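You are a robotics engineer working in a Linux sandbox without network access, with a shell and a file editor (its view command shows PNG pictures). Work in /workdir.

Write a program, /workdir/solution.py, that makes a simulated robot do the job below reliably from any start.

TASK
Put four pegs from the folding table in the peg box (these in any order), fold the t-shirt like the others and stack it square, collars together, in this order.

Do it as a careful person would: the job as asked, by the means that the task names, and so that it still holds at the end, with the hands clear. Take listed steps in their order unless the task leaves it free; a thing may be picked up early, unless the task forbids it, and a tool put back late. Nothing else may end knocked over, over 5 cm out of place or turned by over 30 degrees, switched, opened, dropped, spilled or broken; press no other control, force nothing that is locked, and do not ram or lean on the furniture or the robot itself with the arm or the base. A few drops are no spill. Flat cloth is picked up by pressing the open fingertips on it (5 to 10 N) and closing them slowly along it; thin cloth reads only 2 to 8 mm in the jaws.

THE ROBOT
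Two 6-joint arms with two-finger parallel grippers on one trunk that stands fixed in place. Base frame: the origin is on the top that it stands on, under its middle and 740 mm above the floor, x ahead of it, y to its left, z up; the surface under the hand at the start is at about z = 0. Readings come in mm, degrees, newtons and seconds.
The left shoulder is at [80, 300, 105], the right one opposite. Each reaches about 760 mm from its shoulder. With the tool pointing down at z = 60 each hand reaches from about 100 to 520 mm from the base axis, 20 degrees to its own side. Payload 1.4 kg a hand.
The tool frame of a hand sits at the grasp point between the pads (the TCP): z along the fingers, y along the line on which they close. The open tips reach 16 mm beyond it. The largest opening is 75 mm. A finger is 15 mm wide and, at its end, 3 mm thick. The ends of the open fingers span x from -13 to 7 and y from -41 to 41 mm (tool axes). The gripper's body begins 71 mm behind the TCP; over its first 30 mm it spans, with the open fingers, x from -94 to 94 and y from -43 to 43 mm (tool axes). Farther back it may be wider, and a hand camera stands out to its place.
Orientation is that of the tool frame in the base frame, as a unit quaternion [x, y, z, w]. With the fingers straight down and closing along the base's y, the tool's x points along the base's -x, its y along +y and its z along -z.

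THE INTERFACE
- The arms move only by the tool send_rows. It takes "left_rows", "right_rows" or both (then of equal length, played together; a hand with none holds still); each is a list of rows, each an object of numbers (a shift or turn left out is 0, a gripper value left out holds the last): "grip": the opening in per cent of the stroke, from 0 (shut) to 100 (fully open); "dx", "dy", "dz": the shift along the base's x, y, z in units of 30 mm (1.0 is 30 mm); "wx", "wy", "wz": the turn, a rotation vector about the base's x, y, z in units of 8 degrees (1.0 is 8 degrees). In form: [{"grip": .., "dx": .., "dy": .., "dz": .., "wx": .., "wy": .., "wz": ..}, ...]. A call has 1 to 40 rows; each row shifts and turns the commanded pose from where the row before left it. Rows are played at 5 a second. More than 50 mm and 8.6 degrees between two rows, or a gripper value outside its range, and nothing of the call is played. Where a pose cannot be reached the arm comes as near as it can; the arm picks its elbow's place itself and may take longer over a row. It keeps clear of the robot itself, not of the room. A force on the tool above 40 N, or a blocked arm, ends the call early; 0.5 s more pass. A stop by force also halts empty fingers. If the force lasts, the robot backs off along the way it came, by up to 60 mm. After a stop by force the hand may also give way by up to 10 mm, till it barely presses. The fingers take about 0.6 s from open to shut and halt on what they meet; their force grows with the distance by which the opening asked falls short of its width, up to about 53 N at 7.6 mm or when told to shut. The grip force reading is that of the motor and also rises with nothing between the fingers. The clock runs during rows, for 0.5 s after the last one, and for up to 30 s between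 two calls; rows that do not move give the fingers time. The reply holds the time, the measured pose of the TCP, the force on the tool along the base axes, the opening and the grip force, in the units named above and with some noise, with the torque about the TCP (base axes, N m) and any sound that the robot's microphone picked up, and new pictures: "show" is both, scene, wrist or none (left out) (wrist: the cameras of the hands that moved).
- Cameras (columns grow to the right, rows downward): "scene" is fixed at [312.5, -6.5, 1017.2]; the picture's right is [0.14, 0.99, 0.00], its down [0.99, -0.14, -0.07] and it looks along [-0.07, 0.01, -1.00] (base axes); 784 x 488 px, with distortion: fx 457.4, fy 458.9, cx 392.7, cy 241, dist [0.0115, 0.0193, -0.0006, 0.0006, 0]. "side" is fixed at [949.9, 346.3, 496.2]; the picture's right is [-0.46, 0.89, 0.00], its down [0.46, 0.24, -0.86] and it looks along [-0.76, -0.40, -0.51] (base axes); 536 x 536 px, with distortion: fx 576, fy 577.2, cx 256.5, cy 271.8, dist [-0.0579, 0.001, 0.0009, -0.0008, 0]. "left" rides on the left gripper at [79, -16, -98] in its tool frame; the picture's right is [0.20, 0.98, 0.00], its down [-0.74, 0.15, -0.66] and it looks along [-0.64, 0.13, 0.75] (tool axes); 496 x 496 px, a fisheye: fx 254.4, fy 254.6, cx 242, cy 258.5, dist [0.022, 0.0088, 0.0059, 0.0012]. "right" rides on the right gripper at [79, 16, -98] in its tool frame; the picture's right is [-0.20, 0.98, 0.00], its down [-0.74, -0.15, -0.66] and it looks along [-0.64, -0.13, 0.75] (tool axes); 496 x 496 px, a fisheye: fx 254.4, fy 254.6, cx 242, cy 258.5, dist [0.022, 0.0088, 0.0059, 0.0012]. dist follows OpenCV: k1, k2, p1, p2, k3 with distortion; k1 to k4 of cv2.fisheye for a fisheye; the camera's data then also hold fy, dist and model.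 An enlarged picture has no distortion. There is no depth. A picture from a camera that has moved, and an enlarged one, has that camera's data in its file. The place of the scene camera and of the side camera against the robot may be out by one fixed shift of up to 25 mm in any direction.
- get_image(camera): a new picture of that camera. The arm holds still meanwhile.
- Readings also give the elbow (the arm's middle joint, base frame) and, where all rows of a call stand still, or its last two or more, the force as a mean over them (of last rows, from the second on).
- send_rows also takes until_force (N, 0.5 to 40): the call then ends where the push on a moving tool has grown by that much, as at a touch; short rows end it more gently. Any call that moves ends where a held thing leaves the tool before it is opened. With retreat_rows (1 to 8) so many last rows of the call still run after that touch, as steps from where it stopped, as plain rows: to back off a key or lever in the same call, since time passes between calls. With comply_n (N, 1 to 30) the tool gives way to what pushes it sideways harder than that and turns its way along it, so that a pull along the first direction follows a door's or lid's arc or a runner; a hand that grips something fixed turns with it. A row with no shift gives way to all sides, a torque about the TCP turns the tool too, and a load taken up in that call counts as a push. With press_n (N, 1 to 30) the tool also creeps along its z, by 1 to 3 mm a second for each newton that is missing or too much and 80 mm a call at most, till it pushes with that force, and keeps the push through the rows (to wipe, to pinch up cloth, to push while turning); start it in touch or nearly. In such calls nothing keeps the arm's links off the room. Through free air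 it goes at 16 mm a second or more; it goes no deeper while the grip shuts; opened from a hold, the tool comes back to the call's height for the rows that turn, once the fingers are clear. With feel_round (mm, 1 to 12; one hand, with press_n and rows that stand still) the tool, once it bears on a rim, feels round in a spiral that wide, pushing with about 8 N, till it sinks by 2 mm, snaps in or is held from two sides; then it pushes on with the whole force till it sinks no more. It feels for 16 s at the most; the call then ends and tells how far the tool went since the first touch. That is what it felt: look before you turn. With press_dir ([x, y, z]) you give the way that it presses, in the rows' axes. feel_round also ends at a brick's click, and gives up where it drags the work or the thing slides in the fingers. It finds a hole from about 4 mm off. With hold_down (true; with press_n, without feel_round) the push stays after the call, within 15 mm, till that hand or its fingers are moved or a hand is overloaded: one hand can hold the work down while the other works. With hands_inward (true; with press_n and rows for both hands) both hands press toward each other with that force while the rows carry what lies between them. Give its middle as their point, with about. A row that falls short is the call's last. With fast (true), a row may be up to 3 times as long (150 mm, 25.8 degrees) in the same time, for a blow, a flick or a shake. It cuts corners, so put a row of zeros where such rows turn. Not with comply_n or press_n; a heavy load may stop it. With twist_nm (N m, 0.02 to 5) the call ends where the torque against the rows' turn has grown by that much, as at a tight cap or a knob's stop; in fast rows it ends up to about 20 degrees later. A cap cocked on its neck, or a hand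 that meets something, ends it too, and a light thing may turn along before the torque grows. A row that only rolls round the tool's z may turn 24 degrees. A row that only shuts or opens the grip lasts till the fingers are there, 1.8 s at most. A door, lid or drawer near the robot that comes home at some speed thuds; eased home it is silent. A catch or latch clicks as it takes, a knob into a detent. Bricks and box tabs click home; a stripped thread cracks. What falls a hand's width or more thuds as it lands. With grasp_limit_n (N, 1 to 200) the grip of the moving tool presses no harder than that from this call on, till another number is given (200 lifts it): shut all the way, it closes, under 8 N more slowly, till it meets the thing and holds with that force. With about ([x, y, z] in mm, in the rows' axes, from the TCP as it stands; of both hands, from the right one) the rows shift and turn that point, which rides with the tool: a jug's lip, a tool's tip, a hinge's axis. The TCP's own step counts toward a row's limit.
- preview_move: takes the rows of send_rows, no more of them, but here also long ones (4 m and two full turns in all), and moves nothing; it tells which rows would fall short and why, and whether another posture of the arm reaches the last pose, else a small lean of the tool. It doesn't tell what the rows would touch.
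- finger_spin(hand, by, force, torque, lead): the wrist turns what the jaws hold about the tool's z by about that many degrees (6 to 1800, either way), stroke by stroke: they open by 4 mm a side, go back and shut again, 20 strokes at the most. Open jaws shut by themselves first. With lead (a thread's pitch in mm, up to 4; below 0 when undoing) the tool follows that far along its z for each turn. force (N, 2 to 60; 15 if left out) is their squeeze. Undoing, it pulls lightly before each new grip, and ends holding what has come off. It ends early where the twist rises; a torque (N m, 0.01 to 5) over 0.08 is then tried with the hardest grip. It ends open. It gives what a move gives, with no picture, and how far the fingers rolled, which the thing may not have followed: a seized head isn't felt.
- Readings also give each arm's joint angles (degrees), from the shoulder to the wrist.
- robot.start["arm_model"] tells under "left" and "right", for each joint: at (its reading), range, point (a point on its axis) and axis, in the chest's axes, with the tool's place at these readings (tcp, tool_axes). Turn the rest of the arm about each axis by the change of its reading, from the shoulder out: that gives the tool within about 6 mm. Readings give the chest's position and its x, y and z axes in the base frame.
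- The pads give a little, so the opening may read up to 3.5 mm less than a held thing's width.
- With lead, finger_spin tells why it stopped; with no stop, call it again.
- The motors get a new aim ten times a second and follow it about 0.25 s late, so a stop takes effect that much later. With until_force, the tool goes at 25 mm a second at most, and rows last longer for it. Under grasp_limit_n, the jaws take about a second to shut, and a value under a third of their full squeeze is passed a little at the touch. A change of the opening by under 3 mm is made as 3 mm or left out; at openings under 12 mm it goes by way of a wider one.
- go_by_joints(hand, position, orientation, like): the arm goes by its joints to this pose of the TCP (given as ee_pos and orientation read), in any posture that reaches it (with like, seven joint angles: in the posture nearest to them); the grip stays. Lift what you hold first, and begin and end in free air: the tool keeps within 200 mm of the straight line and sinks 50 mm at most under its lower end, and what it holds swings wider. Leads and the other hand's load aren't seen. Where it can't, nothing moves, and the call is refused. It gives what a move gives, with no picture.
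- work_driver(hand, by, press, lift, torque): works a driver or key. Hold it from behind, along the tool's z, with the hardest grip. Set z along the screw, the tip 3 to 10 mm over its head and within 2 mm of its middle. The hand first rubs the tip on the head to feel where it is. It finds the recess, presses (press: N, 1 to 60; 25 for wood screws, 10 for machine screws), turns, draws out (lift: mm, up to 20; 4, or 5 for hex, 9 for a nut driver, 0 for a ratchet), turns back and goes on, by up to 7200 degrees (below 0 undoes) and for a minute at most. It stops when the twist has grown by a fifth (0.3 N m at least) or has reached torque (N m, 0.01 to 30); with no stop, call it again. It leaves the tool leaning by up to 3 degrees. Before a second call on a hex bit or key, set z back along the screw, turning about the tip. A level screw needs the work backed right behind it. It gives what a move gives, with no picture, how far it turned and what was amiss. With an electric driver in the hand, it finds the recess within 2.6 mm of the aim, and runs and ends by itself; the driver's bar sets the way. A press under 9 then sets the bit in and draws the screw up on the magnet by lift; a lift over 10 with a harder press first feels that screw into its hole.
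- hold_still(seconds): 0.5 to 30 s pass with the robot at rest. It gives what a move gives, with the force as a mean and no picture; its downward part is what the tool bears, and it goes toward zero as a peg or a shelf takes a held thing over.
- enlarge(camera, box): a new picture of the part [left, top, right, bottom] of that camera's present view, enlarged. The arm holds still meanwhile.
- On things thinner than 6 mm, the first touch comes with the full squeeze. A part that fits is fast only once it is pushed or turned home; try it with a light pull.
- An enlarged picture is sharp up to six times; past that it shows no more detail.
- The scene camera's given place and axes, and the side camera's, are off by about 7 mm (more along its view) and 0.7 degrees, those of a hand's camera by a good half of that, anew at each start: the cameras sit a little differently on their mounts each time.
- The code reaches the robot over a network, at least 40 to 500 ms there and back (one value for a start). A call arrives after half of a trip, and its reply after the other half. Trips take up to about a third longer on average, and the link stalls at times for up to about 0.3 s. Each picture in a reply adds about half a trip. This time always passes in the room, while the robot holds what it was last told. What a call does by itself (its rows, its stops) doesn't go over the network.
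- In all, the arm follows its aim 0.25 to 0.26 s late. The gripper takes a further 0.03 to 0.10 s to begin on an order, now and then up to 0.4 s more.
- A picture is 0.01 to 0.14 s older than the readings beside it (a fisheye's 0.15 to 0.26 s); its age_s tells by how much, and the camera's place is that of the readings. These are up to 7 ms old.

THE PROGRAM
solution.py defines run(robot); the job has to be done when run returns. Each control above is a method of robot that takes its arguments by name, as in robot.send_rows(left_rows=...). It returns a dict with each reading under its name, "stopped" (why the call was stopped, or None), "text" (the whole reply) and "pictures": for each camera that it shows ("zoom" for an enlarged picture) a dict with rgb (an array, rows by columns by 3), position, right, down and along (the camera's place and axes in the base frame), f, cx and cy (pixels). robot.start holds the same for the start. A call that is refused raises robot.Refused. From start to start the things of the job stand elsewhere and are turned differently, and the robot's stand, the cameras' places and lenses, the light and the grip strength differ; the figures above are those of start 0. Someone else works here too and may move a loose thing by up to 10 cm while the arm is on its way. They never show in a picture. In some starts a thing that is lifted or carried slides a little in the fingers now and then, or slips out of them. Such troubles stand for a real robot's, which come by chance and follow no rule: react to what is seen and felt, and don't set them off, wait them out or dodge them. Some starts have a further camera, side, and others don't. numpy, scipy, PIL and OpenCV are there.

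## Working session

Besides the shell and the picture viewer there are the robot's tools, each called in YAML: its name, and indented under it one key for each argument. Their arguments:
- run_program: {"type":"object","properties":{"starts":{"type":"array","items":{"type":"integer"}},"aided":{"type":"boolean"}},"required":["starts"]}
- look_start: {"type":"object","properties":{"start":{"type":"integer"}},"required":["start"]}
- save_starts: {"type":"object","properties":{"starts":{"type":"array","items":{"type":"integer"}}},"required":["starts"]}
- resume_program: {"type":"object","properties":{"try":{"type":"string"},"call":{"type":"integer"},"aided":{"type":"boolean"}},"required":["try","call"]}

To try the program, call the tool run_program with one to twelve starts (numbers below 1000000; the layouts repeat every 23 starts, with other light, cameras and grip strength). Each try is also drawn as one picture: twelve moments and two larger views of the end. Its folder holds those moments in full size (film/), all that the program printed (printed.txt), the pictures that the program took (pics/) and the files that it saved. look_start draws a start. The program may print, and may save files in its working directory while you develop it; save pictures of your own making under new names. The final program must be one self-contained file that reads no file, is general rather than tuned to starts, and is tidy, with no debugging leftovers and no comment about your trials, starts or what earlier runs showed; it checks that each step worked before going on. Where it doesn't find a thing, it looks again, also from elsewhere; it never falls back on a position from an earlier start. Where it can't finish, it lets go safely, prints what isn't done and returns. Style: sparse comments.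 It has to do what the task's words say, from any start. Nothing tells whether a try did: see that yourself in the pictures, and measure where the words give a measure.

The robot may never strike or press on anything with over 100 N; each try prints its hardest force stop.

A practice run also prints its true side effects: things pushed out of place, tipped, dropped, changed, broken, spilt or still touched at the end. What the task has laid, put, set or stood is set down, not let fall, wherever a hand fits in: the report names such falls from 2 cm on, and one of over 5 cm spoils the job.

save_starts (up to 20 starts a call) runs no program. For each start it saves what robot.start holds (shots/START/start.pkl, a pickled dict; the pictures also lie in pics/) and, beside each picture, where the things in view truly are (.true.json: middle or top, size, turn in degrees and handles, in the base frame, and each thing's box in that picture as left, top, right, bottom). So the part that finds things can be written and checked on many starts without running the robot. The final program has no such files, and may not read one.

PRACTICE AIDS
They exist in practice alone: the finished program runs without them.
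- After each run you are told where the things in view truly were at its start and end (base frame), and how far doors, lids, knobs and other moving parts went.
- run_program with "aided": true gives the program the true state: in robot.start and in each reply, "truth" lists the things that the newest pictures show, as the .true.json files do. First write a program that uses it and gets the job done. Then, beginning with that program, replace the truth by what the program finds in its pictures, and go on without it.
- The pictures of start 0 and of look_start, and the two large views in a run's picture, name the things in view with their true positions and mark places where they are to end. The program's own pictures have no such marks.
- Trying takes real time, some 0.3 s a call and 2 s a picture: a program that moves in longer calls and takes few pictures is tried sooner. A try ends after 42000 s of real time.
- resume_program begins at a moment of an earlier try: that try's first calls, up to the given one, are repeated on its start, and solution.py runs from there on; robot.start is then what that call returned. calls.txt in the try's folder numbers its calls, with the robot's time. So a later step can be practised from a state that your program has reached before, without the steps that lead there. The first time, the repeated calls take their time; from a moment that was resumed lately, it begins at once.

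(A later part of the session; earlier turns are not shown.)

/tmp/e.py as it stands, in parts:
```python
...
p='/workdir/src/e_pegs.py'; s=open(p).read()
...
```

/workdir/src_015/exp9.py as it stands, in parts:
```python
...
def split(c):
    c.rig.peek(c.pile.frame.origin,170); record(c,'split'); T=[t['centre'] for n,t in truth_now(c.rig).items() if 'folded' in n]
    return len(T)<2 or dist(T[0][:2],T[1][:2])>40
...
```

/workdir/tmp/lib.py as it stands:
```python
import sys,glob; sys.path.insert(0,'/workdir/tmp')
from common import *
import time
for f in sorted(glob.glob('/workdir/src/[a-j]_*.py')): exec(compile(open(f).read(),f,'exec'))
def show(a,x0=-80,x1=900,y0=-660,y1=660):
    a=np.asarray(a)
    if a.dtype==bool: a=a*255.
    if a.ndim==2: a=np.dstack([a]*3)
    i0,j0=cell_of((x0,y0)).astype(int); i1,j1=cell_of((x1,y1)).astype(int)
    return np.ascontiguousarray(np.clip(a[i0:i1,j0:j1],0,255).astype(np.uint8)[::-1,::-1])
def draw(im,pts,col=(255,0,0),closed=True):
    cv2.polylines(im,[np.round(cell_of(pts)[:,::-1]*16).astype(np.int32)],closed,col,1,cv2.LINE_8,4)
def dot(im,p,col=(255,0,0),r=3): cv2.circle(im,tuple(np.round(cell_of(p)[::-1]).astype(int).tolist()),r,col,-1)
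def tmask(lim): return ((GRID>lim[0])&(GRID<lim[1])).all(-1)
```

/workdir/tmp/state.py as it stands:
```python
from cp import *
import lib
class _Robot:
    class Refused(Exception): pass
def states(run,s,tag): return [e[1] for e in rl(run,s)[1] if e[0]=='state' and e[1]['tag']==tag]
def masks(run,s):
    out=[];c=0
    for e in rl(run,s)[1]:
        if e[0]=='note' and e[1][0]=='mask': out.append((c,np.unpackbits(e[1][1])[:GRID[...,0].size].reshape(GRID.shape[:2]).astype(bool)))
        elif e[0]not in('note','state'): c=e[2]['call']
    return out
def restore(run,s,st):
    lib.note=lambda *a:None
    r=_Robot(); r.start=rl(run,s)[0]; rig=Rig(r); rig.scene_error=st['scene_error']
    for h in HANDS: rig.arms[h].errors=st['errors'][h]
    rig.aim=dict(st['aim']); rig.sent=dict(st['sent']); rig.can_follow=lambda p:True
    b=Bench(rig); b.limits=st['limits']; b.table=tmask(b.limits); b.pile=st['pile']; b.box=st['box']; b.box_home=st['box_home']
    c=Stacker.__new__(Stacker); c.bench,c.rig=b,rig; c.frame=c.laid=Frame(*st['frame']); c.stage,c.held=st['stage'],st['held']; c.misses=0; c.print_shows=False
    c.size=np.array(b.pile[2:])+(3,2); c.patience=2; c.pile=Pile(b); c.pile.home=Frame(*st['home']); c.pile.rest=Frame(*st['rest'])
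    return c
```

```bash
cd /workdir && cat tmp/v22k.py tmp/pic.py tmp/cp.py | head -90; for s in 138 141 152 159; do echo == $s; awk '/^CHECKPOINT spread/{p=1} /^stage/{p=0} p' runs/022_start$s/log.txt | grep -v 'preview_move\|# shirt' | cut -c1-230 | head -22; done
```

```text
from state import *
import sys,re
run=sys.argv[1]; ims=[]
for s in map(int,sys.argv[2:]):
    L=rl(run,s)[1]; last=None; sc=None
    for e in L:
        if e[0] in('get_image','enlarge') and e[1]['camera']=='scene': sc=e[2]['call']
        if e[0]=='note' and e[1][0]=='mask' and sc and sc!=last:
            last=sc; im=top(run,s,sc,(0,700,-400,400),4,3.2); m=np.unpackbits(e[1][1])[:GRID[...,0].size].reshape(GRID.shape[:2])>0; q=outline(m)
            cv2.polylines(im,[(np.c_[400-q[:,1],700-q[:,0]]/3.2).astype(np.int32)],True,(255,0,0),1); ims.append(im)
        if e[0]=='note' and e[1][0] in('stage','spoilt','SPOILT') and ims: cv2.putText(ims[-1],str(e[1][1])[:26],(4,195+17*(e[1][0]!='stage')),0,.45,(255,255,255),1)
sheet(ims,6)
from lib import *
from v2 import view_of
import functools
@functools.lru_cache(4)
def rl(run,s): return runlog(run,s)
def entry(run,s,call): return next(e for e in rl(run,s)[1] if e[0]!='note' and e[2].get('call')==call)
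def raw(run,s,call):
    e=entry(run,s,call); return label(next(iter(e[2]['pictures'].values()))['rgb'],f'{s}:{call}')
def top(run,s,call,box=(110,620,-280,280),z=4,res=1.0):
    e=entry(run,s,call); v=view_of(e[2],e[1]['camera']); X,Y=np.meshgrid(np.arange(box[1],box[0],-res),np.arange(box[3],box[2],-res),indexing='ij')
    im=cv2.remap(v.picture['rgb'],v.pixels(np.dstack([X,Y,X*0+z])).astype(np.float32),None,cv2.INTER_CUBIC)
    for t in e[2].get('truth') or []:
        if t['name']=='blue t-shirt':
            for p,c in zip(t['own_corners']+[t['neck']],((255,255,0),(255,160,0),(0,255,0),(0,255,255),(255,0,255))):
                q=(int((box[3]-p[1])/res),int((box[1]-p[0])/res)); cv2.circle(im,q,3,c,-1); cv2.putText(im,str(int(p[2])),(q[0]+5,q[1]),0,.4,c,1)
    return label(im,f'{s}:{call}')
def calls(run,s,cam=None): return [(e[2]['call'],e[1]['camera']) for e in rl(run,s)[1] if e[0] in('get_image','enlarge') and (cam is None or e[1]['camera']==cam)]
from pic import *
def cps(run,s): return {e[1]['tag']:e[1] for e in rl(run,s)[1] if e[0]=='state'}
def after(run,s,call,n=1): return [c for c,cam in calls(run,s) if c>call][:n]
== 138
CHECKPOINT spread 222 3585
try 42.59 [10.01, 26.87]
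try 55.17 [15.17, 34.07]
pinch {'left': [479.7, 190.1, 16.0, 16.6, 0.0, 0.0], 'right': [168.6, 128.4, 16.5, -23.4, -33.0, 14.3]}
  #226 t=440.6 +15s send_rows 16 l[482, 187, 75] w35.0 F[-3, 1, 0] r[167, 127, 69] w35.3 F[-1, 0, 1]
  #227 t=442.3 +36s send_rows 5 l[479, 187, 16] w35.0 F[10, -1, 7] r[167, 130, 21] w35.3 F[-3, -3, 6]
lacking 0 {'left': 0.0, 'right': 0.0} {'left': [-0.4, -3.4, 0.1], 'right': [-1.6, 1.8, 4.3]}
  #228 t=444.6 +124s send_rows 5 l[482, 174, 16] w3.1 F[-2, 0, 4] r[163, 124, 22] w1.8 F[1, 2, 6]
  #229 t=448.2 +211s send_rows 14 l[467, -74, 34] w3.1 F[-4, 3, -1] r[158, 28, 32] w1.8 F[0, 1, 2]
turned {'left': [-2.1, -0.2, 4.2], 'right': [0.6, 2.1, 5.1]}
  #230 t=449.9 +99s send_rows 5 l[470, -85, 84] w26.2 F[-9, 8, -3] r[155, 17, 80] w25.9 F[3, 4, -1]
  #233 t=454.4 +38s send_rows 16 l[113, 589, 202] w26.2 F[0, 2, 0]
  #234 t=458.2 +11s send_rows 15 r[110, -590, 199] w25.9 F[1, -4, 4]
  #235 t=None +3s enlarge scene  1.56 times; it has an f, cx and cy of its own
mask
left folded [[132.9, -3.9], -4.89] [-33.2, -30.1, -29.3, -31.8, -28.7]
expect the left side is not folded straight 13.17
spoilt the left side is not folded straight
SPOILT Spoilt('the left side is not folded straight')
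  #236 t=None +4s enlarge scene  1.56 times; it has an f, cx and cy of its own
mask
== 141
CHECKPOINT spread 210 4768
try 53.87 [15.02, 34.26]
pinch {'left': [472.8, 211.7, 16.0, 14.8, 0.0, 0.0], 'right': [161.9, 153.0, 16.5, -25.2, -32.6, 15.3]}
  #213 t=565.3 +11s send_rows 11 l[477, 220, 57] w35.4 F[0, 0, 0]
  #214 t=569.7 +16s send_rows 16 r[166, 160, 84] w35.4 F[3, 5, 1]
  #215 t=571.7 +39s send_rows 5 l[476, 217, 16] w35.2 F[7, 0, 10] r[170, 159, 17] w35.4 F[-1, -1, 2]
lacking 0 {'left': 0.0, 'right': 0.0} {'left': [3.3, 5.4, 0.4], 'right': [7.7, 5.9, 0.9]}
  #216 t=574.2 +124s send_rows 5 l[478, 204, 16] w3.3 F[-4, 2, 5] r[163, 150, 18] w2.0 F[2, 3, 2]
  #217 t=578.2 +201s send_rows 15 l[457, -56, 28] w3.3 F[-10, 11, -3] r[155, 66, 39] w2.0 F[-1, 0, 1]
turned {'left': [3.6, 2.1, -0.8], 'right': [6.8, 9.0, 12.1]}
  #218 t=580.2 +102s send_rows 5 l[458, -62, 80] w26.4 F[-6, 5, -2] r[152, 55, 87] w26.0 F[1, 1, -2]
  #228 t=586.4 +8s send_rows 18 l[431, -37, 146] w26.4 F[-2, 2, -1] r[171, 40, 96] w26.0 F[-1, 0, -1] left hand out of reach, approached as far as the arm can: row 2 (row 2: the arm would meet the other arm; short by 23.0 mm and 1
  #245 t=596.1 +7s send_rows 17 l[431, -37, 146] w26.4 F[4, -4, 4] r[171, 40, 96] w26.0 F[0, 1, -1] right hand out of reach, approached as far as the arm can: row 1 (row 1: the arm would meet the other arm; short by 51.0 mm and 0.
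  #262 t=605.3 +5s send_rows 17 l[430, -36, 145] w26.4 F[1, -2, 1] r[171, 40, 96] w26.0 F[0, 0, 0] left hand out of reach, approached as far as the arm can: row 1 (row 1: the arm would meet the other arm; short by 4.0 mm and 0.0 d
  #279 t=614.3 +6s send_rows 17 l[430, -36, 145] w26.4 F[-1, 1, -1] r[171, 39, 96] w26.0 F[-1, 0, -1] right hand out of reach, approached as far as the arm can: row 1 (row 1: the arm would meet the other arm; short by 51.0 mm and 
  #296 t=623.7 +6s send_rows 15 l[430, -36, 145] w26.4 F[0, -1, 0] r[172, 40, 96] w26.0 F[0, 0, -1] left hand out of reach, approached as far as the arm can: row 1 (row 1: the arm would meet the other arm; short by 5.0 mm and 0.0 
  #297 t=None +6s enlarge scene  1.81 times; it has an f, cx and cy of its own
mask
left folded [[138.2, 25.5], -9.04] [-84.2, -177.7, -133.4, -127.2, -131.3]
expect the left side is not folded straight 157.68
spoilt the left side is not folded straight
SPOILT Spoilt('the left side is not folded straight')
== 152
CHECKPOINT spread 163 3389
try 33.5 [17.0, 4.07]
pinch {'left': [408.3, 178.9, 17.1, 0.9, 24.0, 0.4], 'right': [173.1, 139.4, 16.0, 0.9, 0.0, 0.0]}
  #166 t=388.8 +16s send_rows 16 l[399, 194, 66] w35.0 F[-1, 6, 0] r[187, 121, 76] w34.5 F[3, -5, 3]
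  #167 t=390.4 +49s send_rows 5 l[397, 195, 18] w34.8 F[2, 3, 13] r[183, 122, 21] w34.5 F[5, 2, 10]
lacking 0 {'left': 0.0, 'right': 0.0} {'left': [-11.0, 15.9, 0.7], 'right': [10.3, -17.4, 4.8]}
  #168 t=392.1 +103s send_rows 5 l[397, 183, 17] w2.2 F[-5, 8, 9] r[181, 116, 21] w1.8 F[2, -1, 8]
  #169 t=395.1 +163s send_rows 12 l[395, 66, 21] w2.2 F[-2, 13, 0] r[183, -8, 35] w1.8 F[2, -13, 6]
turned {'left': [-15.9, 61.1, -5.6], 'right': [8.4, -46.2, 9.1]}
  #170 t=396.7 +80s send_rows 5 l[396, 57, 67] w26.2 F[-6, 16, -6] r[184, -20, 83] w25.8 F[5, -15, -2]
  #172 t=400.6 +63s send_rows 14 l[112, 590, 197] w26.2 F[0, 1, 1]
  #173 t=404.2 +13s send_rows 15 r[112, -589, 198] w25.8 F[-1, 2, 0]
  #174 t=None +2s enlarge scene  1.26 times; it has an f, cx and cy of its own
mask
left folded [[143.1, -3.4], 0.14] [5.1, 6.9, 0.8, 36.6, 48.4]
expect the left side is not folded straight 28.44
spoilt the left side is not folded straight
SPOILT Spoilt('the left side is not folded straight')
  #175 t=None +4s enlarge scene  1.26 times; it has an f, cx and cy of its own
mask
CHECKPOINT spread 253 8004
try 36.3 [24.27, 4.07]
== 159
CHECKPOINT spread 190 3582
try 45.93 [6.58, 26.91]
pinch {'left': [515.5, 182.5, 16.5, -6.2, 6.0, -0.6], 'right': [200.2, 131.6, 17.1, -26.2, -21.5, 10.6]}
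  #193 t=438.7 +16s send_rows 16 l[516, 184, 63] w35.4 F[-8, 2, -2] r[196, 131, 73] w35.4 F[1, 3, 0]
  #194 t=440.3 +36s send_rows 5 l[514, 183, 18] w35.4 F[6, 0, 8] r[196, 132, 20] w35.4 F[5, 6, 6]
lacking 0 {'left': 0.0, 'right': 0.0} {'left': [-2.0, 0.9, 1.2], 'right': [-4.4, 0.8, 3.4]}
  #195 t=441.9 +71s send_rows 5 l[513, 172, 18] w2.7 F[0, 1, 5] r[192, 127, 20] w3.4 F[2, 3, 6]
  #196 t=445.4 +149s send_rows 14 l[487, -75, 31] w2.7 F[0, 1, 0] r[182, 38, 31] w3.4 F[0, 0, 1]
turned {'left': [-0.1, 3.6, 1.8], 'right': [-2.7, -0.1, 3.6]}
  #197 t=447.0 +77s send_rows 5 l[487, -88, 76] w25.5 F[5, -2, -1] r[181, 29, 80] w26.5 F[0, -1, -3]
  #199 t=450.8 +12s send_rows 13 r[109, -591, 201] w26.5 F[-1, 1, -1]
  #200 t=454.6 +14s send_rows 16 l[113, 590, 199] w25.5 F[0, -2, -2]
  #201 t=None +3s enlarge scene  1.63 times; it has an f, cx and cy of its own
mask
left folded [[163.7, 0.1], -6.95] [-3.7, -3.3, -10.2, -7.7, 1.5]
expect the left side is not folded straight -9.77
try 14.55 [2.69, 4.72]
pinch {'right': [466.9, -267.0, 16.0, -8.5, 0.0, 0.0], 'left': [161.2, -140.3, 16.0, -188.5, -0.0, 0.0]}
  #204 t=463.0 +16s send_rows 18 l[160, -141, 71] w34.7 F[0, -9, 2] r[465, -268, 70] w35.4 F[-8, 0, -3]
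  #205 t=464.6 +37s send_rows 5 l[160, -143, 24] w34.7 F[-1, -4, 10] r[466, -268, 15] w35.4 F[2, 0, 7]
lacking 0 {'right': 0.0, 'left': 0.0} {'right': [-0.4, -0.9, -0.7], 'left': [-1.6, -2.2, 7.8]}
  #206 t=466.2 +63s send_rows 5 l[163, -136, 24] w3.1 F[-2, 0, 8] r[467, -256, 15] w2.7 F[-7, -3, 3]
```

```bash
cd /workdir && cat tmp/common.py | head -40; python3 tmp/v22k.py 022 138 159; awk '/^CHECKPOINT spread/{n++} n==2' runs/022_start159/log.txt | grep -v 'preview_move\|# shirt' | cut -c1-230 | head -24
```

```text
import pickle,cv2,numpy as np,json
def load(s): return pickle.load(open(f'/workdir/shots/{s}/start.pkl','rb'))
def truth(s,c='scene'): return json.load(open(f'/workdir/shots/{s}/pics/000_{c}.true.json'))['things']
def project(cam,P):
    P=np.asarray(P,float); d=P-np.asarray(cam['position'])
    x=d@np.asarray(cam['right']); y=d@np.asarray(cam['down']); z=d@np.asarray(cam['along'])
    k=cam.get('dist'); fy=cam.get('fy',cam['f'])
    if cam.get('model')=='fisheye':
        r=np.hypot(x,y)+1e-9; t=np.arctan2(r,z); t2=t*t
        s=t*(1+t2*(k[0]+t2*(k[1]+t2*(k[2]+t2*k[3]))))/r; a=x*s; b=y*s
    else:
        z=np.maximum(z,1e-3); a=x/z; b=y/z
        if k is not None:
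            r2=np.minimum(a*a+b*b,2); g=1+r2*(k[0]+r2*(k[1]+r2*k[4]))
            a,b=a*g+2*k[2]*a*b+k[3]*(r2+2*a*a), b*g+k[2]*(r2+2*b*b)+2*k[3]*a*b
    return np.stack([cam['f']*a+cam['cx'],fy*b+cam['cy']],-1)
def top(cam,z=0,x0=-100,x1=1000,y0=-700,y1=700,res=2.):
    xs=np.arange(x1,x0,-res); ys=np.arange(y1,y0,-res)
    X,Y=np.meshgrid(xs,ys,indexing='ij'); uv=project(cam,np.stack([X,Y,np.full_like(X,z)],-1)).astype(np.float32)
    return cv2.remap(cam['rgb'],uv[...,0],uv[...,1],cv2.INTER_LINEAR)
class _Lazy(dict):
    def __getitem__(self,k):
        v=dict.__getitem__(self,k)
        return cv2.imdecode(np.frombuffer(v,np.uint8),1) if isinstance(v,bytes) else v
def runlog(run,s):
    st,L=pickle.load(open(f'/workdir/runs/{run}_start{s}/log.pkl','rb'))
    for e in L:
        if e[0] in('get_image','enlarge'): e[2]['pictures']={k:_Lazy(p) for k,p in e[2]['pictures'].items()}
    return st,L
def sheet(ims,cols,path='/workdir/tmp/a.png',h=None):
    h=h or ims[0].shape[0]; ims=[cv2.resize(i,(int(round(i.shape[1]*h/i.shape[0])),h),interpolation=cv2.INTER_AREA) for i in ims]
    rows=[np.hstack(ims[i:i+cols]) for i in range(0,len(ims),cols)]; w=max(r.shape[1] for r in rows)
    cv2.imwrite(path,np.vstack([np.pad(r,((0,0),(0,w-r.shape[1]),(0,0))) for r in rows])[:,:,::-1])
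def label(im,t):
    im=np.ascontiguousarray(im).copy(); cv2.putText(im,str(t),(4,18),0,0.6,(255,255,0),2); return im
import os
for _f in ('a','b'):
    if os.path.exists(f'/workdir/tmp/{_f}.png'): os.remove(f'/workdir/tmp/{_f}.png')
CHECKPOINT spread 281 7322
try 39.33 [2.94, 26.9]
pinch {'left': [510.5, 195.3, 16.0, -4.1, 0.0, 0.0], 'right': [195.8, 136.6, 17.1, -24.1, -21.9, 9.8]}
  #284 t=628.9 +12s send_rows 16 l[512, 196, 65] w35.0 F[-7, 2, -2] r[196, 137, 75] w34.7 F[6, 8, 1]
  #285 t=630.5 +21s send_rows 5 l[513, 196, 17] w35.0 F[-8, 3, 3] r[196, 137, 20] w34.7 F[0, 0, 5]
lacking 0 {'left': 0.0, 'right': 0.0} {'left': [2.0, 1.1, 0.9], 'right': [-0.2, -0.1, 2.6]}
  #286 t=632.6 +63s send_rows 5 l[511, 185, 17] w3.1 F[-3, 2, 4] r[192, 131, 20] w3.1 F[1, 1, 4]
  #287 t=636.0 +94s send_rows 14 l[492, -61, 33] w3.1 F[6, -4, 1] r[184, 36, 31] w3.1 F[-1, 1, 1]
turned {'left': [0.3, 6.1, 2.3], 'right': [0.6, 0.7, 3.7]}
  #288 t=637.9 +47s send_rows 5 l[492, -74, 80] w25.8 F[-9, 9, -4] r[183, 24, 80] w25.8 F[-4, -3, -2]
  #290 t=639.5 +5s send_rows 18 l[454, -40, 97] w25.8 F[14, -9, 5] r[211, -11, 90] w25.8 F[-8, 1, -8] left hand out of reach, approached as far as the arm can: row 2 (row 2: the arm would meet the other arm; short by 4.0 mm and 0.
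  #298 t=641.6 +4s send_rows 17 l[467, -42, 108] w25.8 F[0, 2, -2] r[213, -11, 88] w25.8 F[4, 3, 0] the right forearm leant on something, up to 40 N hardest press of base, trunk or arm so far: 39 N stopped in row 3 (right hand): t
  #315 t=644.4 +3s send_rows 16 l[458, -44, 106] w25.8 F[3, -2, 2] r[207, -16, 95] w25.8 F[-3, -2, -4] right hand out of reach, approached as far as the arm can: row 1 (row 1: the arm would meet the other arm; short by 48.0 mm and
  #322 t=646.5 +4s send_rows 17 l[467, -37, 126] w25.8 F[1, 1, 1] r[214, -14, 95] w25.8 F[1, 2, 1] the right forearm leant on something, up to 44 N hardest press of base, trunk or arm so far: 43 N stopped in row 3 (right hand): th
  #324 t=648.1 +5s send_rows 17 l[430, -7, 160] w25.8 F[27, -19, 2] r[207, -28, 129] w25.8 F[-3, -3, -1] the right forearm leant on something, up to 38 N hardest press of base, trunk or arm so far: 43 N stopped in row 3 (left hand
  #325 t=None +3s enlarge scene  1.63 times; it has an f, cx and cy of its own
mask
left folded [[160.1, -15.5], -0.32] [-83.9, -83.9, -191.0, -28.7, -20.3]
expect the left side is not folded straight 171.02
spoilt the left side is not folded straight
SPOILT Spoilt('the left side is not folded straight')
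  #327 t=653.1 +11s send_rows 17 l[73, 615, 188] w25.8 F[0, -2, -1] r[110, -591, 201] w25.8 F[0, 0, 0] hardest press of base, trunk or arm so far: 43 N
  #328 t=None +2s enlarge scene  1.63 times; it has an f, cx and cy of its own
mask
```

View /workdir/tmp/a.png

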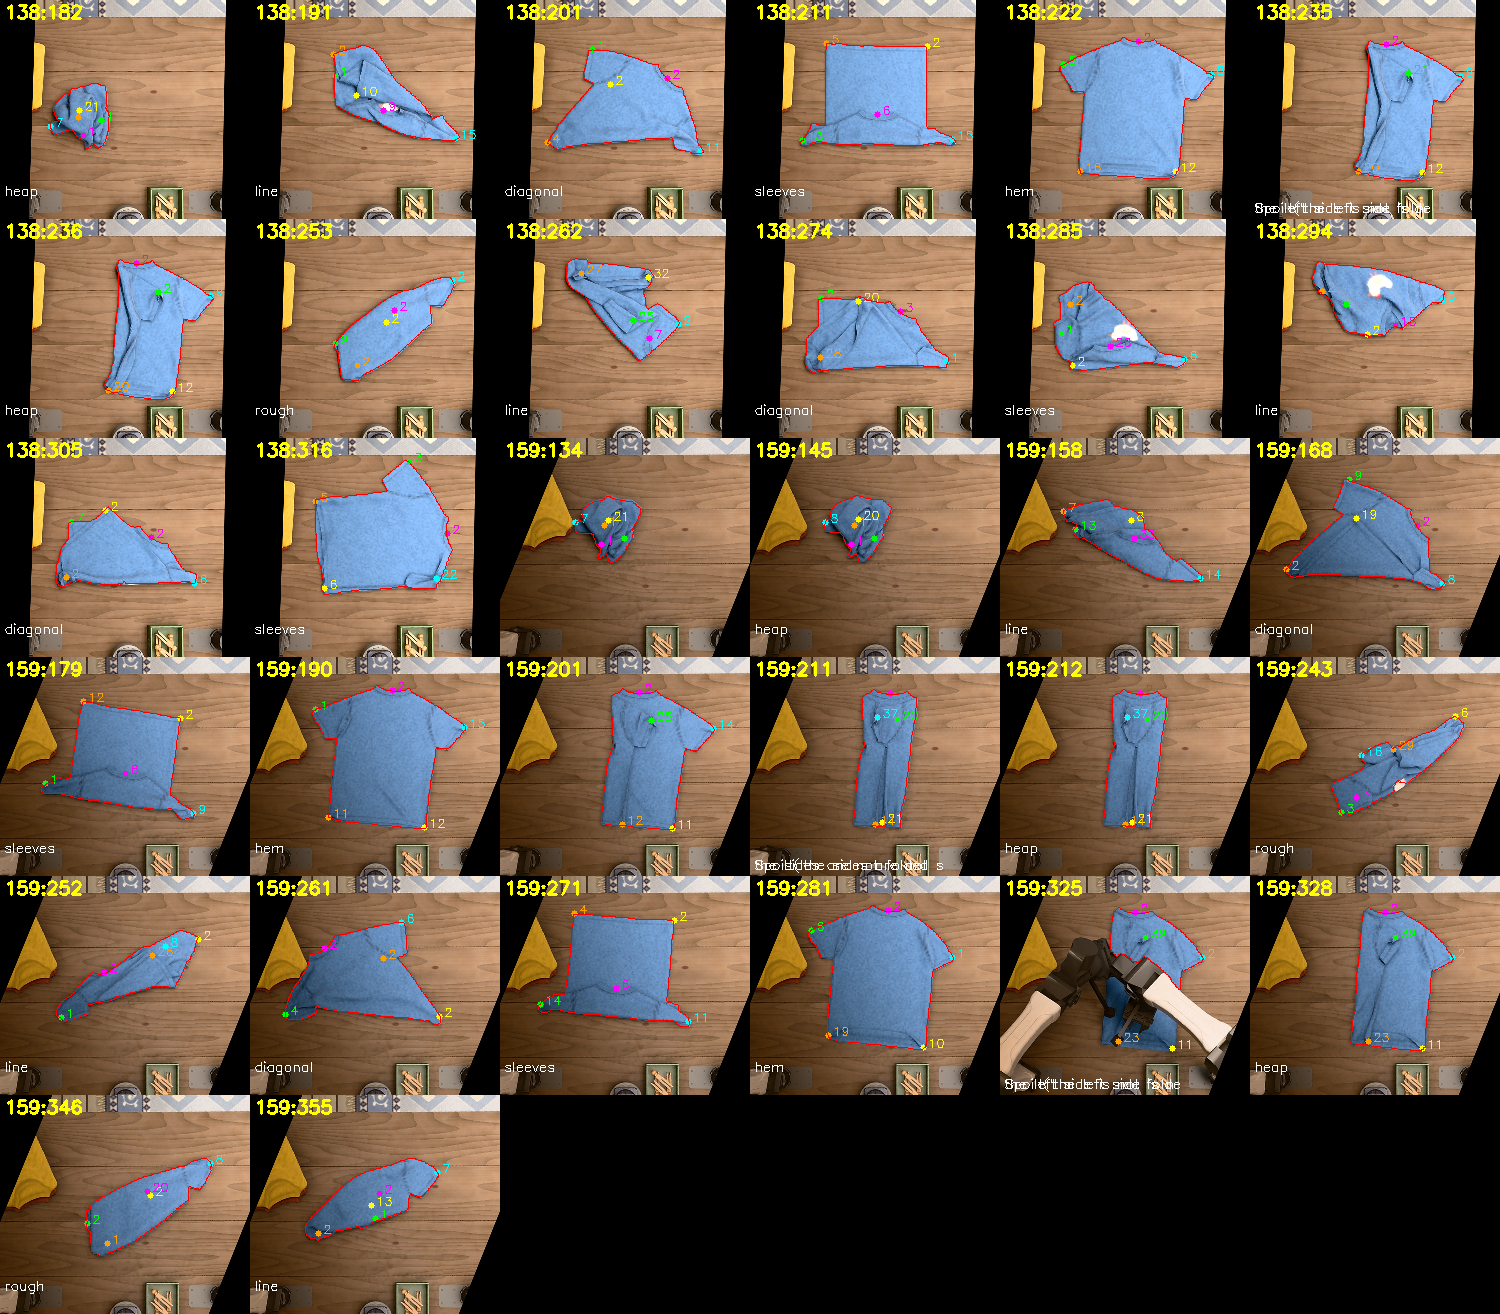

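```bash
cd /workdir && cat > tmp/sf.py <<'E'
import glob,re,ast,sys,numpy as np
for run in sys.argv[1:]:
  for f in sorted(glob.glob(f'runs/{run}_*/log.txt')):
    L=[l.rstrip() for l in open(f) if 'preview_move' not in l and '# shirt' not in l]
    for i,l in enumerate(L):
        if not l.startswith('CHECKPOINT spread'): continue
        j=next((k for k in range(i,len(L)) if L[k].startswith('left folded')),None)
        if j is None: continue
        seg=L[i:j]; p=[x for x in seg if x.startswith('pinch')]; t=[x for x in seg if x.startswith('turned')]; tr=[x for x in seg if x.startswith('try')]
        if not t: continue
        P=ast.literal_eval(p[-1][6:]); T=ast.literal_eval(t[-1][7:]); k=seg.index(t[-1]); wd=re.findall(r'w(\d+\.\d)',seg[k-1])
        r=lambda v:str(np.round(v).astype(int).tolist()).replace(' ','')
        off=ast.literal_eval('['+L[j].split('] [')[-1])
        print(f[5:-8].replace('_start',':'),len(tr),tr[-1].split()[1],'L',r(P['left'][:2]),r(P['left'][3:]),'R',r(P['right'][:2]),r(P['right'][3:]),'err',round(max(np.linalg.norm(v) for v in T.values())),'w',*wd,'off',r(off),'park',sum('send_rows' in x for x in seg[k+2:]),'BAD' if any('other arm' in x or 'leant' in x for x in seg[k:]) else '')
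E
python3 tmp/sf.py 019 021 022
```

```text
019:100 1 25.23 L [464,218] [1,0,0] R [146,137] [181,0,12] err 5 w 3.2 2.2 off [-5,-8,-9,-6,-4] park 1 
019:105 1 30.19 L [429,173] [-3,0,0] R [165,140] [177,0,12] err 5 w 2.3 2.6 off [20,18,20,14,12] park 1 
019:106 4 54.06 L [442,170] [-9,36,-6] R [156,168] [-9,2,12] err 4 w 2.5 1.6 off [13,10,7,5,6] park 2 
019:106 1 54.06 L [442,170] [-9,36,-6] R [156,168] [-9,2,12] err 4 w 2.5 1.6 off [13,10,7,5,6] park 2 
019:106 1 25.13 L [443,231] [3,0,0] R [141,139] [183,-1,12] err 9 w 2.5 2.5 off [-3,-6,-7,-8,-3] park 1 
019:110 1 25.35 L [478,184] [-1,0,0] R [150,135] [179,0,12] err 5 w 3.1 3.1 off [0,0,1,3,9] park 1 
019:112 1 25.29 L [463,238] [3,0,0] R [153,145] [183,-1,12] err 3 w 2.6 1.7 off [-3,-5,-8,-6,-1] park 2 
019:113 1 37.54 L [523,183] [-6,6,-1] R [195,137] [174,13,11] err 6 w 4.0 1.8 off [1,-4,-4,-4,1] park 1 
019:92 1 25.55 L [486,145] [0,0,0] R [162,116] [180,0,12] err 5 w 3.9 2.1 off [3,-4,-8,-9,-5] park 1 
019:93 1 27.81 L [449,205] [5,0,0] R [128,135] [185,0,0] err 13 w 4.1 3.2 off [-4,-3,-3,-2,5] park 1 
019:93 1 25.33 L [473,204] [1,0,0] R [158,130] [181,0,12] err 4 w 4.5 1.5 off [3,0,1,1,2] park 2 
019:95 1 18.32 L [481,163] [4,0,0] R [168,127] [184,12,1] err 6 w 2.5 2.9 off [-6,-1,2,7,15] park 1 
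019:96 1 25.24 L [470,195] [-3,0,0] R [160,137] [177,1,12] err 7 w 3.6 2.8 off [-2,-6,-8,-6,-5] park 1 
019:98 1 30.2 L [476,129] [-4,30,-2] R [185,128] [-4,0,0] err 7 w 4.2 3.8 off [0,-3,-5,-6,-3] park 2 
019:99 1 25.26 L [452,227] [2,0,0] R [161,146] [182,0,12] err 6 w 4.5 2.6 off [-2,-6,-8,-9,-5] park 1 
021:117 2 25.71 L [438,159] [2,0,0] R [169,132] [182,0,12] err 4 w 3.6 2.3 off [-12,2,6,5,9] park 1 
021:120 1 25.02 L [417,200] [1,0,0] R [135,137] [181,0,12] err 5 w 4.0 2.9 off [4,1,-1,2,8] park 1 
021:124 1 25.23 L [445,205] [2,0,0] R [157,134] [182,0,12] err 7 w 2.5 1.5 off [0,0,0,1,6] park 1 
021:125 2 50.57 L [463,181] [-9,22,-16] R [183,174] [-9,0,0] err 5 w 2.6 3.3 off [15,14,14,15,19] park 3 BAD
021:127 1 25.68 L [475,191] [-4,0,0] R [157,141] [176,1,12] err 8 w 3.2 2.9 off [-7,-8,-11,-8,-3] park 1 
021:130 6 25.27 L [464,227] [2,0,0] R [149,139] [182,0,12] err 6 w 3.7 0.9 off [7,6,2,3,6] park 1 
021:130 1 25.27 L [464,227] [2,0,0] R [149,139] [182,0,12] err 6 w 3.7 0.9 off [7,6,2,3,6] park 1 
021:131 1 23.27 L [458,232] [4,0,0] R [152,141] [184,12,1] err 6 w 2.2 4.0 off [-4,-5,-10,-7,-4] park 1 
021:132 1 25.23 L [469,215] [-1,0,0] R [152,143] [179,0,12] err 6 w 3.5 2.4 off [4,2,0,2,7] park 1 
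021:134 1 25.11 L [464,198] [-3,0,0] R [146,128] [177,1,12] err 5 w 3.2 1.5 off [-11,-15,-16,-10,-6] park 1 
021:135 6 25.49 L [480,194] [4,0,0] R [139,139] [184,-1,12] err 5 w 4.2 2.0 off [2,3,2,8,13] park 1 
021:135 1 25.49 L [480,194] [4,0,0] R [139,139] [184,-1,12] err 5 w 4.2 2.0 off [2,3,2,8,13] park 1 
021:137 6 25.31 L [466,243] [4,0,0] R [153,143] [184,-1,12] err 3 w 2.2 2.2 off [0,0,2,4,10] park 1 
021:137 1 25.31 L [466,243] [4,0,0] R [153,143] [184,-1,12] err 3 w 2.2 2.2 off [0,0,2,4,10] park 1 
022:138 2 55.17 L [480,190] [17,0,0] R [169,128] [-23,-33,14] err 6 w 3.1 1.8 off [-33,-30,-29,-32,-29] park 2 
022:139 3 21.18 L [453,214] [2,-12,0] R [154,132] [182,0,0] err 7 w 4.8 3.8 off [-13,-11,-8,-6,-4] park 1 
022:141 1 53.87 L [473,212] [15,0,0] R [162,153] [-25,-33,15] err 17 w 3.3 2.0 off [-84,-178,-133,-127,-131] park 5 BAD
022:142 1 36.34 L [463,225] [1,0,0] R [153,145] [-19,-23,8] err 8 w 2.4 2.8 off [-7,-10,-10,-11,-8] park 1 
022:144 1 26.17 L [401,124] [-9,24,-4] R [143,141] [-9,0,0] err 5 w 3.8 3.8 off [-6,-4,-3,5,5] park 3 
022:145 1 37.95 L [469,198] [-5,0,0] R [154,136] [-25,-22,10] err 4 w 3.5 2.7 off [-4,-4,-6,-9,-5] park 2 
022:146 1 29.55 L [418,180] [-2,24,-1] R [150,141] [-2,0,0] err 4 w 3.1 3.1 off [10,10,9,8,8] park 2 
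022:149 1 21.18 L [426,180] [6,24,2] R [151,142] [6,0,0] err 6 w 4.2 3.5 off [-4,-1,-1,-4,-3] park 2 
022:151 1 36.92 L [478,202] [-5,0,0] R [164,148] [-25,-22,10] err 7 w 2.3 3.0 off [-11,-10,-10,-9,-8] park 2 
022:152 1 33.5 L [408,179] [1,24,0] R [173,139] [1,0,0] err 63 w 2.2 1.8 off [5,7,1,37,48] park 2 
022:152 1 36.3 L [428,183] [-1,36,0] R [152,134] [-1,0,0] err 7 w 2.0 3.8 off [2,4,7,7,7] park 2 
022:156 1 38.62 L [464,207] [1,36,1] R [149,151] [1,0,0] err 4 w 4.2 2.5 off [2,3,3,4,7] park 1 BAD
022:159 1 45.93 L [516,182] [-6,6,-1] R [200,132] [-26,-22,11] err 5 w 2.7 3.4 off [-4,-3,-10,-8,2] park 2 
022:159 1 39.33 L [510,195] [-4,0,0] R [196,137] [-24,-22,10] err 7 w 3.1 3.1 off [-84,-84,-191,-29,-20] park 5 BAD
```

```bash
cd /workdir && cat src/a_kin.py
```

```text
"""Puts the pegs in their box, then spreads, folds and stacks the t-shirt."""
import contextlib
import functools
import itertools
import math

import cv2
import numpy as np
from scipy import interpolate, ndimage, optimize
from scipy.spatial.transform import Rotation as Rot

HANDS = ('left', 'right')
SIDE = {'left': 1.0, 'right': -1.0}
OTHER = {'left': 'right', 'right': 'left'}
UP = np.array([0.0, 0.0, 1.0])
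MISREADINGS = (ArithmeticError, LookupError, TypeError, ValueError, cv2.error)


class Failed(Exception):
    """A step that could not be completed."""


def unit(v):
    v = np.asarray(v, float)
    return v / max(np.linalg.norm(v), 1e-9)


def dist(a, b):
    return float(np.linalg.norm(np.asarray(a, float) - np.asarray(b, float)))


def at(p, z):
    return np.array([p[0], p[1], z], float)


def heading(v):
    return math.degrees(math.atan2(v[1], v[0]))


def way(deg):
    return np.array([math.cos(math.radians(deg)), math.sin(math.radians(deg))])


def wrap(deg, period=360.0):
    return (deg + period / 2) % period - period / 2


def rot_z(deg):
    c, s = way(deg)
    return np.array([[c, -s, 0], [s, c, 0], [0, 0, 1]])


def rot_y(deg):
    c, s = way(deg)
    return np.array([[c, 0, s], [0, 1, 0], [-s, 0, c]])


def rot_x(deg):
    c, s = way(deg)
    return np.array([[1, 0, 0], [0, c, -s], [0, s, c]])


def rotation(vector):
    return cv2.Rodrigues(np.radians(np.asarray(vector, float)))[0]


def turn_between(A, B):
    return Rot.from_matrix(B @ A.T).as_rotvec(degrees=True)


def waypoint(p, z, yaw=0.0, lean=(0.0, 0.0)):
    """[x, y, z, yaw, lean x, lean y]: the jaws close across the yaw, the fingers point along the lean."""
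    return np.array([p[0], p[1], z, yaw, lean[0], lean[1]], float)


def raised(w, z):
    return waypoint(w, z, w[3], w[4:])


def moved(w, start, goal):
    """A waypoint that rides along from one pose (centre, heading) to another."""
    spin = rot_z(goal[1] - start[1])[:2, :2]
    return waypoint(goal[0] + spin @ (w[:2] - start[0]), w[2], w[3] + goal[1] - start[1], spin @ w[4:])


def attitude(w):
    toward = heading(w[4:])
    return rot_z(toward) @ rot_y(180 - math.hypot(w[4], w[5])) @ rot_z(toward - w[3])


def tip_drop(w, opening):
    """How far the lowest point of the fingertips lies under the TCP."""
    down = -attitude(w)[2]
    return 16 * down[2] + 6 * abs(down[0]) + (opening / 2 + 2) * abs(down[1])


def fingertips(w, opening):
    return w[:3] + np.array([(0, opening / 2 + 2, 16), (0, -opening / 2 - 2, 16)]) @ attitude(w).T


class Arm:
    """Kinematics of one arm, with the measured errors of its joints, its camera mount and its place."""
    UPPER, FORE, WRIST, BEND = 264.1, 252.2, 74.1, 13.76
    TOOL = np.array([44.0, 0.0, 166.2])
    LOW = np.array([-148.0, -88, 30, -88, 2, -118])
    HIGH = np.array([173.0, 118, 175, 88, 178, 118])
    GRIPPER = np.array([(-44, 0, -130), *itertools.product((-72, -44, -16), (-22, 22), [-88]), (0, 0, -45), (0, 0, -15),
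                        (0, 0, 8), (85, -17, -105), (50, -10, -115)], float)
    FINGERS = np.array([(x, y, z) for z, back, half in ((-20, -33, 9), (-40, -50, 13), (-60, -80, 17)) for x in (7, back) for y in (-half, half)])
    SHELL = np.vstack([FINGERS, list(itertools.product((-94, -67, -40, -12, 15), (-43, 0, 43), (-71, -101))),
                       (79, -16, -98) + 17 * np.vstack([np.eye(3), -np.eye(3)])])
    RADII = np.array([42] * 4 + [47] * 4 + [40] * 7 + [44] * 2 + [35] + [20] * 6 + [16, 14, 10, 19, 10], float)

    def __init__(self, hand):
        self.side = SIDE[hand]
        self.base = np.array([60.0, 300.0 * self.side])
        self.errors = np.zeros(18)
        self.fence = np.array([2000.0, 2000.0])

    def joints(self, p, R):
        w = p - R @ self.TOOL - at(self.base, 105.0)
        az = math.atan2(w[1], w[0])
        out = np.array([math.cos(az), math.sin(az), 0.0])
        z = R[:, 2]
        pitch = (math.atan2(z @ out, z[2]) + 1) % (2 * math.pi) - 1
        swing = math.asin(max(-1.0, min(1.0, z[1] * out[0] - z[0] * out[1])))
        r = math.hypot(w[0], w[1]) - 20 - self.WRIST * math.sin(pitch)
        h = w[2] - self.WRIST * math.cos(pitch)
        c = max(-1.0, min(1.0, (r * r + h * h - self.UPPER ** 2 - self.FORE ** 2) / (2 * self.UPPER * self.FORE)))
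        elbow = math.acos(c)
        q2 = math.degrees(math.atan2(r, h) - math.atan2(self.FORE * math.sin(elbow), self.UPPER + self.FORE * c))
        q3 = math.degrees(elbow) + self.BEND
        x0 = out * math.cos(pitch) - UP * math.sin(pitch)
        roll = math.atan2(-R[:, 1] @ x0, R[:, 0] @ x0)
        return np.array([-self.side * math.degrees(az), q2, q3, math.degrees(pitch) - q2 - q3,
                         90 + self.side * math.degrees(swing), -self.side * math.degrees(roll)])

    def links(self, q):
        """Upper arm, forearm and wrist link as (up, out) vectors."""
        return np.array([self.UPPER * way(q[1]), self.FORE * way(q[1] + q[2] - self.BEND), self.WRIST * way(sum(q[1:4]))])

    def pose(self, q):
        up, out = self.links(q).sum(0)
        az = -self.side * q[0]
        R = rot_z(az) @ rot_y(sum(q[1:4])) @ rot_x(self.side * (90 - q[4])) @ rot_z(-self.side * q[5])
        return at(self.base + (20 + out) * way(az), 105 + up) + R @ self.TOOL, R

    def slack(self, q):
        """True less read joint angles: fixed offsets, and sag that grows with the lever."""
        levers = np.cumsum((self.links(q)[:, 1] * (1, 1, 1.8))[::-1])[::-1]
        slack = self.errors[:6].copy()
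        slack[1:4] += self.errors[6:9] * (levers - (300, 150, 60)) / 300
        return slack

    def true_pose(self, p, R):
        q = self.joints(p, R)
        nominal, true = self.pose(q), self.pose(q + self.slack(q))
        return p + true[0] - nominal[0] + self.errors[15:], true[1] @ nominal[1].T @ R

    def order(self, w):
        """The pose to command so that the tool truly comes to a waypoint."""
        q = self.joints(w[:3] - self.errors[15:], attitude(w))
        return self.pose(q - self.slack(q - self.slack(q)))

    def margin(self, w):
        q = self.joints(w[:3] - self.errors[15:], attitude(w))
        if q[2] < self.BEND + 1:
            return -99.0
        q = q - self.slack(q)
        return min((q - self.LOW).min(), (self.HIGH - q).min())

    def spheres(self, w):
        """Centres of the balls of RADII that stand for the arm at a waypoint."""
        p, R = self.order(w)
        q = self.joints(p, R)
        elbow, wrist, head = np.cumsum(self.links(q), 0)
        knee, motor = elbow + 60 * way(q[1] + q[2] - 90), way(sum(q[1:4]) - 90)
        up, out = np.array([*np.linspace((0, 0), elbow, 6)[1:5], elbow, elbow, knee, knee, *np.linspace(knee, wrist, 7)[1:],
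                            head, head + 30 * motor, head + 58 * motor]).T
        aside = np.r_[[0] * 4, [-22, 22] * 2, [0] * 9]
        arm = np.c_[self.base + np.c_[20 + out, aside] @ rot_z(self.side * q[0])[:2, :2], 105 + up]
        return np.vstack([arm, p + self.GRIPPER * (1, self.side, 1) @ R.T])

    def shell(self, w):
        """Points on the gripper's body and camera."""
        return w[:3] + self.SHELL * (1, self.side, 1) @ attitude(w).T

    def sweep(self, path):
        """The arm's spheres at the waypoints of a path and between them."""
        path = np.atleast_2d(path)
        halves = np.repeat(path, 2, 0)
        return np.array([self.spheres(self.within(w)) for w in (halves[1:] + halves[:-1]) / 2])

    def off_fence(self, points):
        """The distance from the corner, beyond the table's left end, in which the chair stands."""
        return np.linalg.norm(np.maximum(self.fence - points[..., :2], 0), axis=-1)

    def chair_room(self, spheres):
        return (np.hypot(self.off_fence(spheres), np.maximum(spheres[..., 2] - 350, 0)) - self.RADII).min()

    def room(self, spheres):
        """How far the arm stays off the trunk, its own foot and the chair."""
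        def off(place, top):
            return np.hypot(np.linalg.norm(spheres[..., :2] - place, axis=-1), np.maximum(spheres[..., 2] - top, 0)) - self.RADII

        return min(off(0, 900).min() - 20, off(0, 60).min() - 56, off(self.base, 120)[..., -len(self.GRIPPER):].min() - 75,
                   self.chair_room(spheres))

    def radial(self, p):
        return heading(p[:2] - self.base)

    def span(self, p):
        return dist(p[:2], self.base)

    def fitted(self, w, room=3.0):
        """The waypoint, leaned outward as far as the arm needs; None if out of reach."""
        out = np.r_[0, 0, 0, 0, unit(w[:2] - self.base)]
        for extra in range(0, 130, 3):
            if self.margin(w + extra * out) > room:
                return w + extra * out
        return None

    def within(self, w, room=3.0):
        """The nearest waypoint that the arm can take."""
        w = np.array(w, float)
        for _ in range(25):
            fit = self.fitted(w, room)
            if fit is not None:
                return fit
            w[:3] += 15 * unit(at(self.base + 380 * unit(w[:2] - self.base), 200) - w[:3])
            w[3] += np.clip(self.radial(w) - w[3], -4, 4)
        return w

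    def yaws(self, p, closing):
        """The yaws within the wrist's range with which the jaws close along a heading."""
        az = self.radial(p)
        roll = wrap(closing + 90 - az, 180)
        return [az + r for r in (roll, roll - math.copysign(180, roll)) if abs(r) < 112]

    def describe(self, p, R):
        lean = math.degrees(math.acos(max(-1.0, min(1.0, -R[2, 2])))) * unit(R[:2, 2])
        flat = attitude(waypoint(p, 0, 0, lean)).T @ R
        az = self.radial(p)
        return waypoint(p, p[2], az + wrap(-heading(flat[:, 0]) - az), lean)

    def route(self, start, end, height, drawn_in=False):
        """Up, round the arm's own base and over to above the end; always drawn in where it passes the chair."""
        start, end = raised(start, max(start[2], height)), raised(end, max(end[2], height))
        for shares, widest in ((np.linspace(0, 1, 5), 9999), ((0, 0, 0.5, 1, 1), 270))[drawn_in:]:
            path = [start + t * (end - start) for t in shares]
            for w, t in zip(path[1:4], shares[1:]):
                span = min(self.span(start) + t * (self.span(end) - self.span(start)), widest)
                w[:2] = self.base + span * way(self.radial(start) + t * (self.radial(end) - self.radial(start)))
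            gaps = self.off_fence(np.array(path))
            if gaps.min() > 260 or self.chair_room(self.sweep(path[1:4])) > min(30, self.chair_room(self.sweep(path)[[0, -1]])):
                break
        return path


def gaps_between(one, other):
    """The distance between both arms at each moment for which their spheres are given."""
    return (np.linalg.norm(one[..., None, :] - other[..., None, :, :], axis=-1) - Arm.RADII - Arm.RADII[:, None]).min((-1, -2))
```

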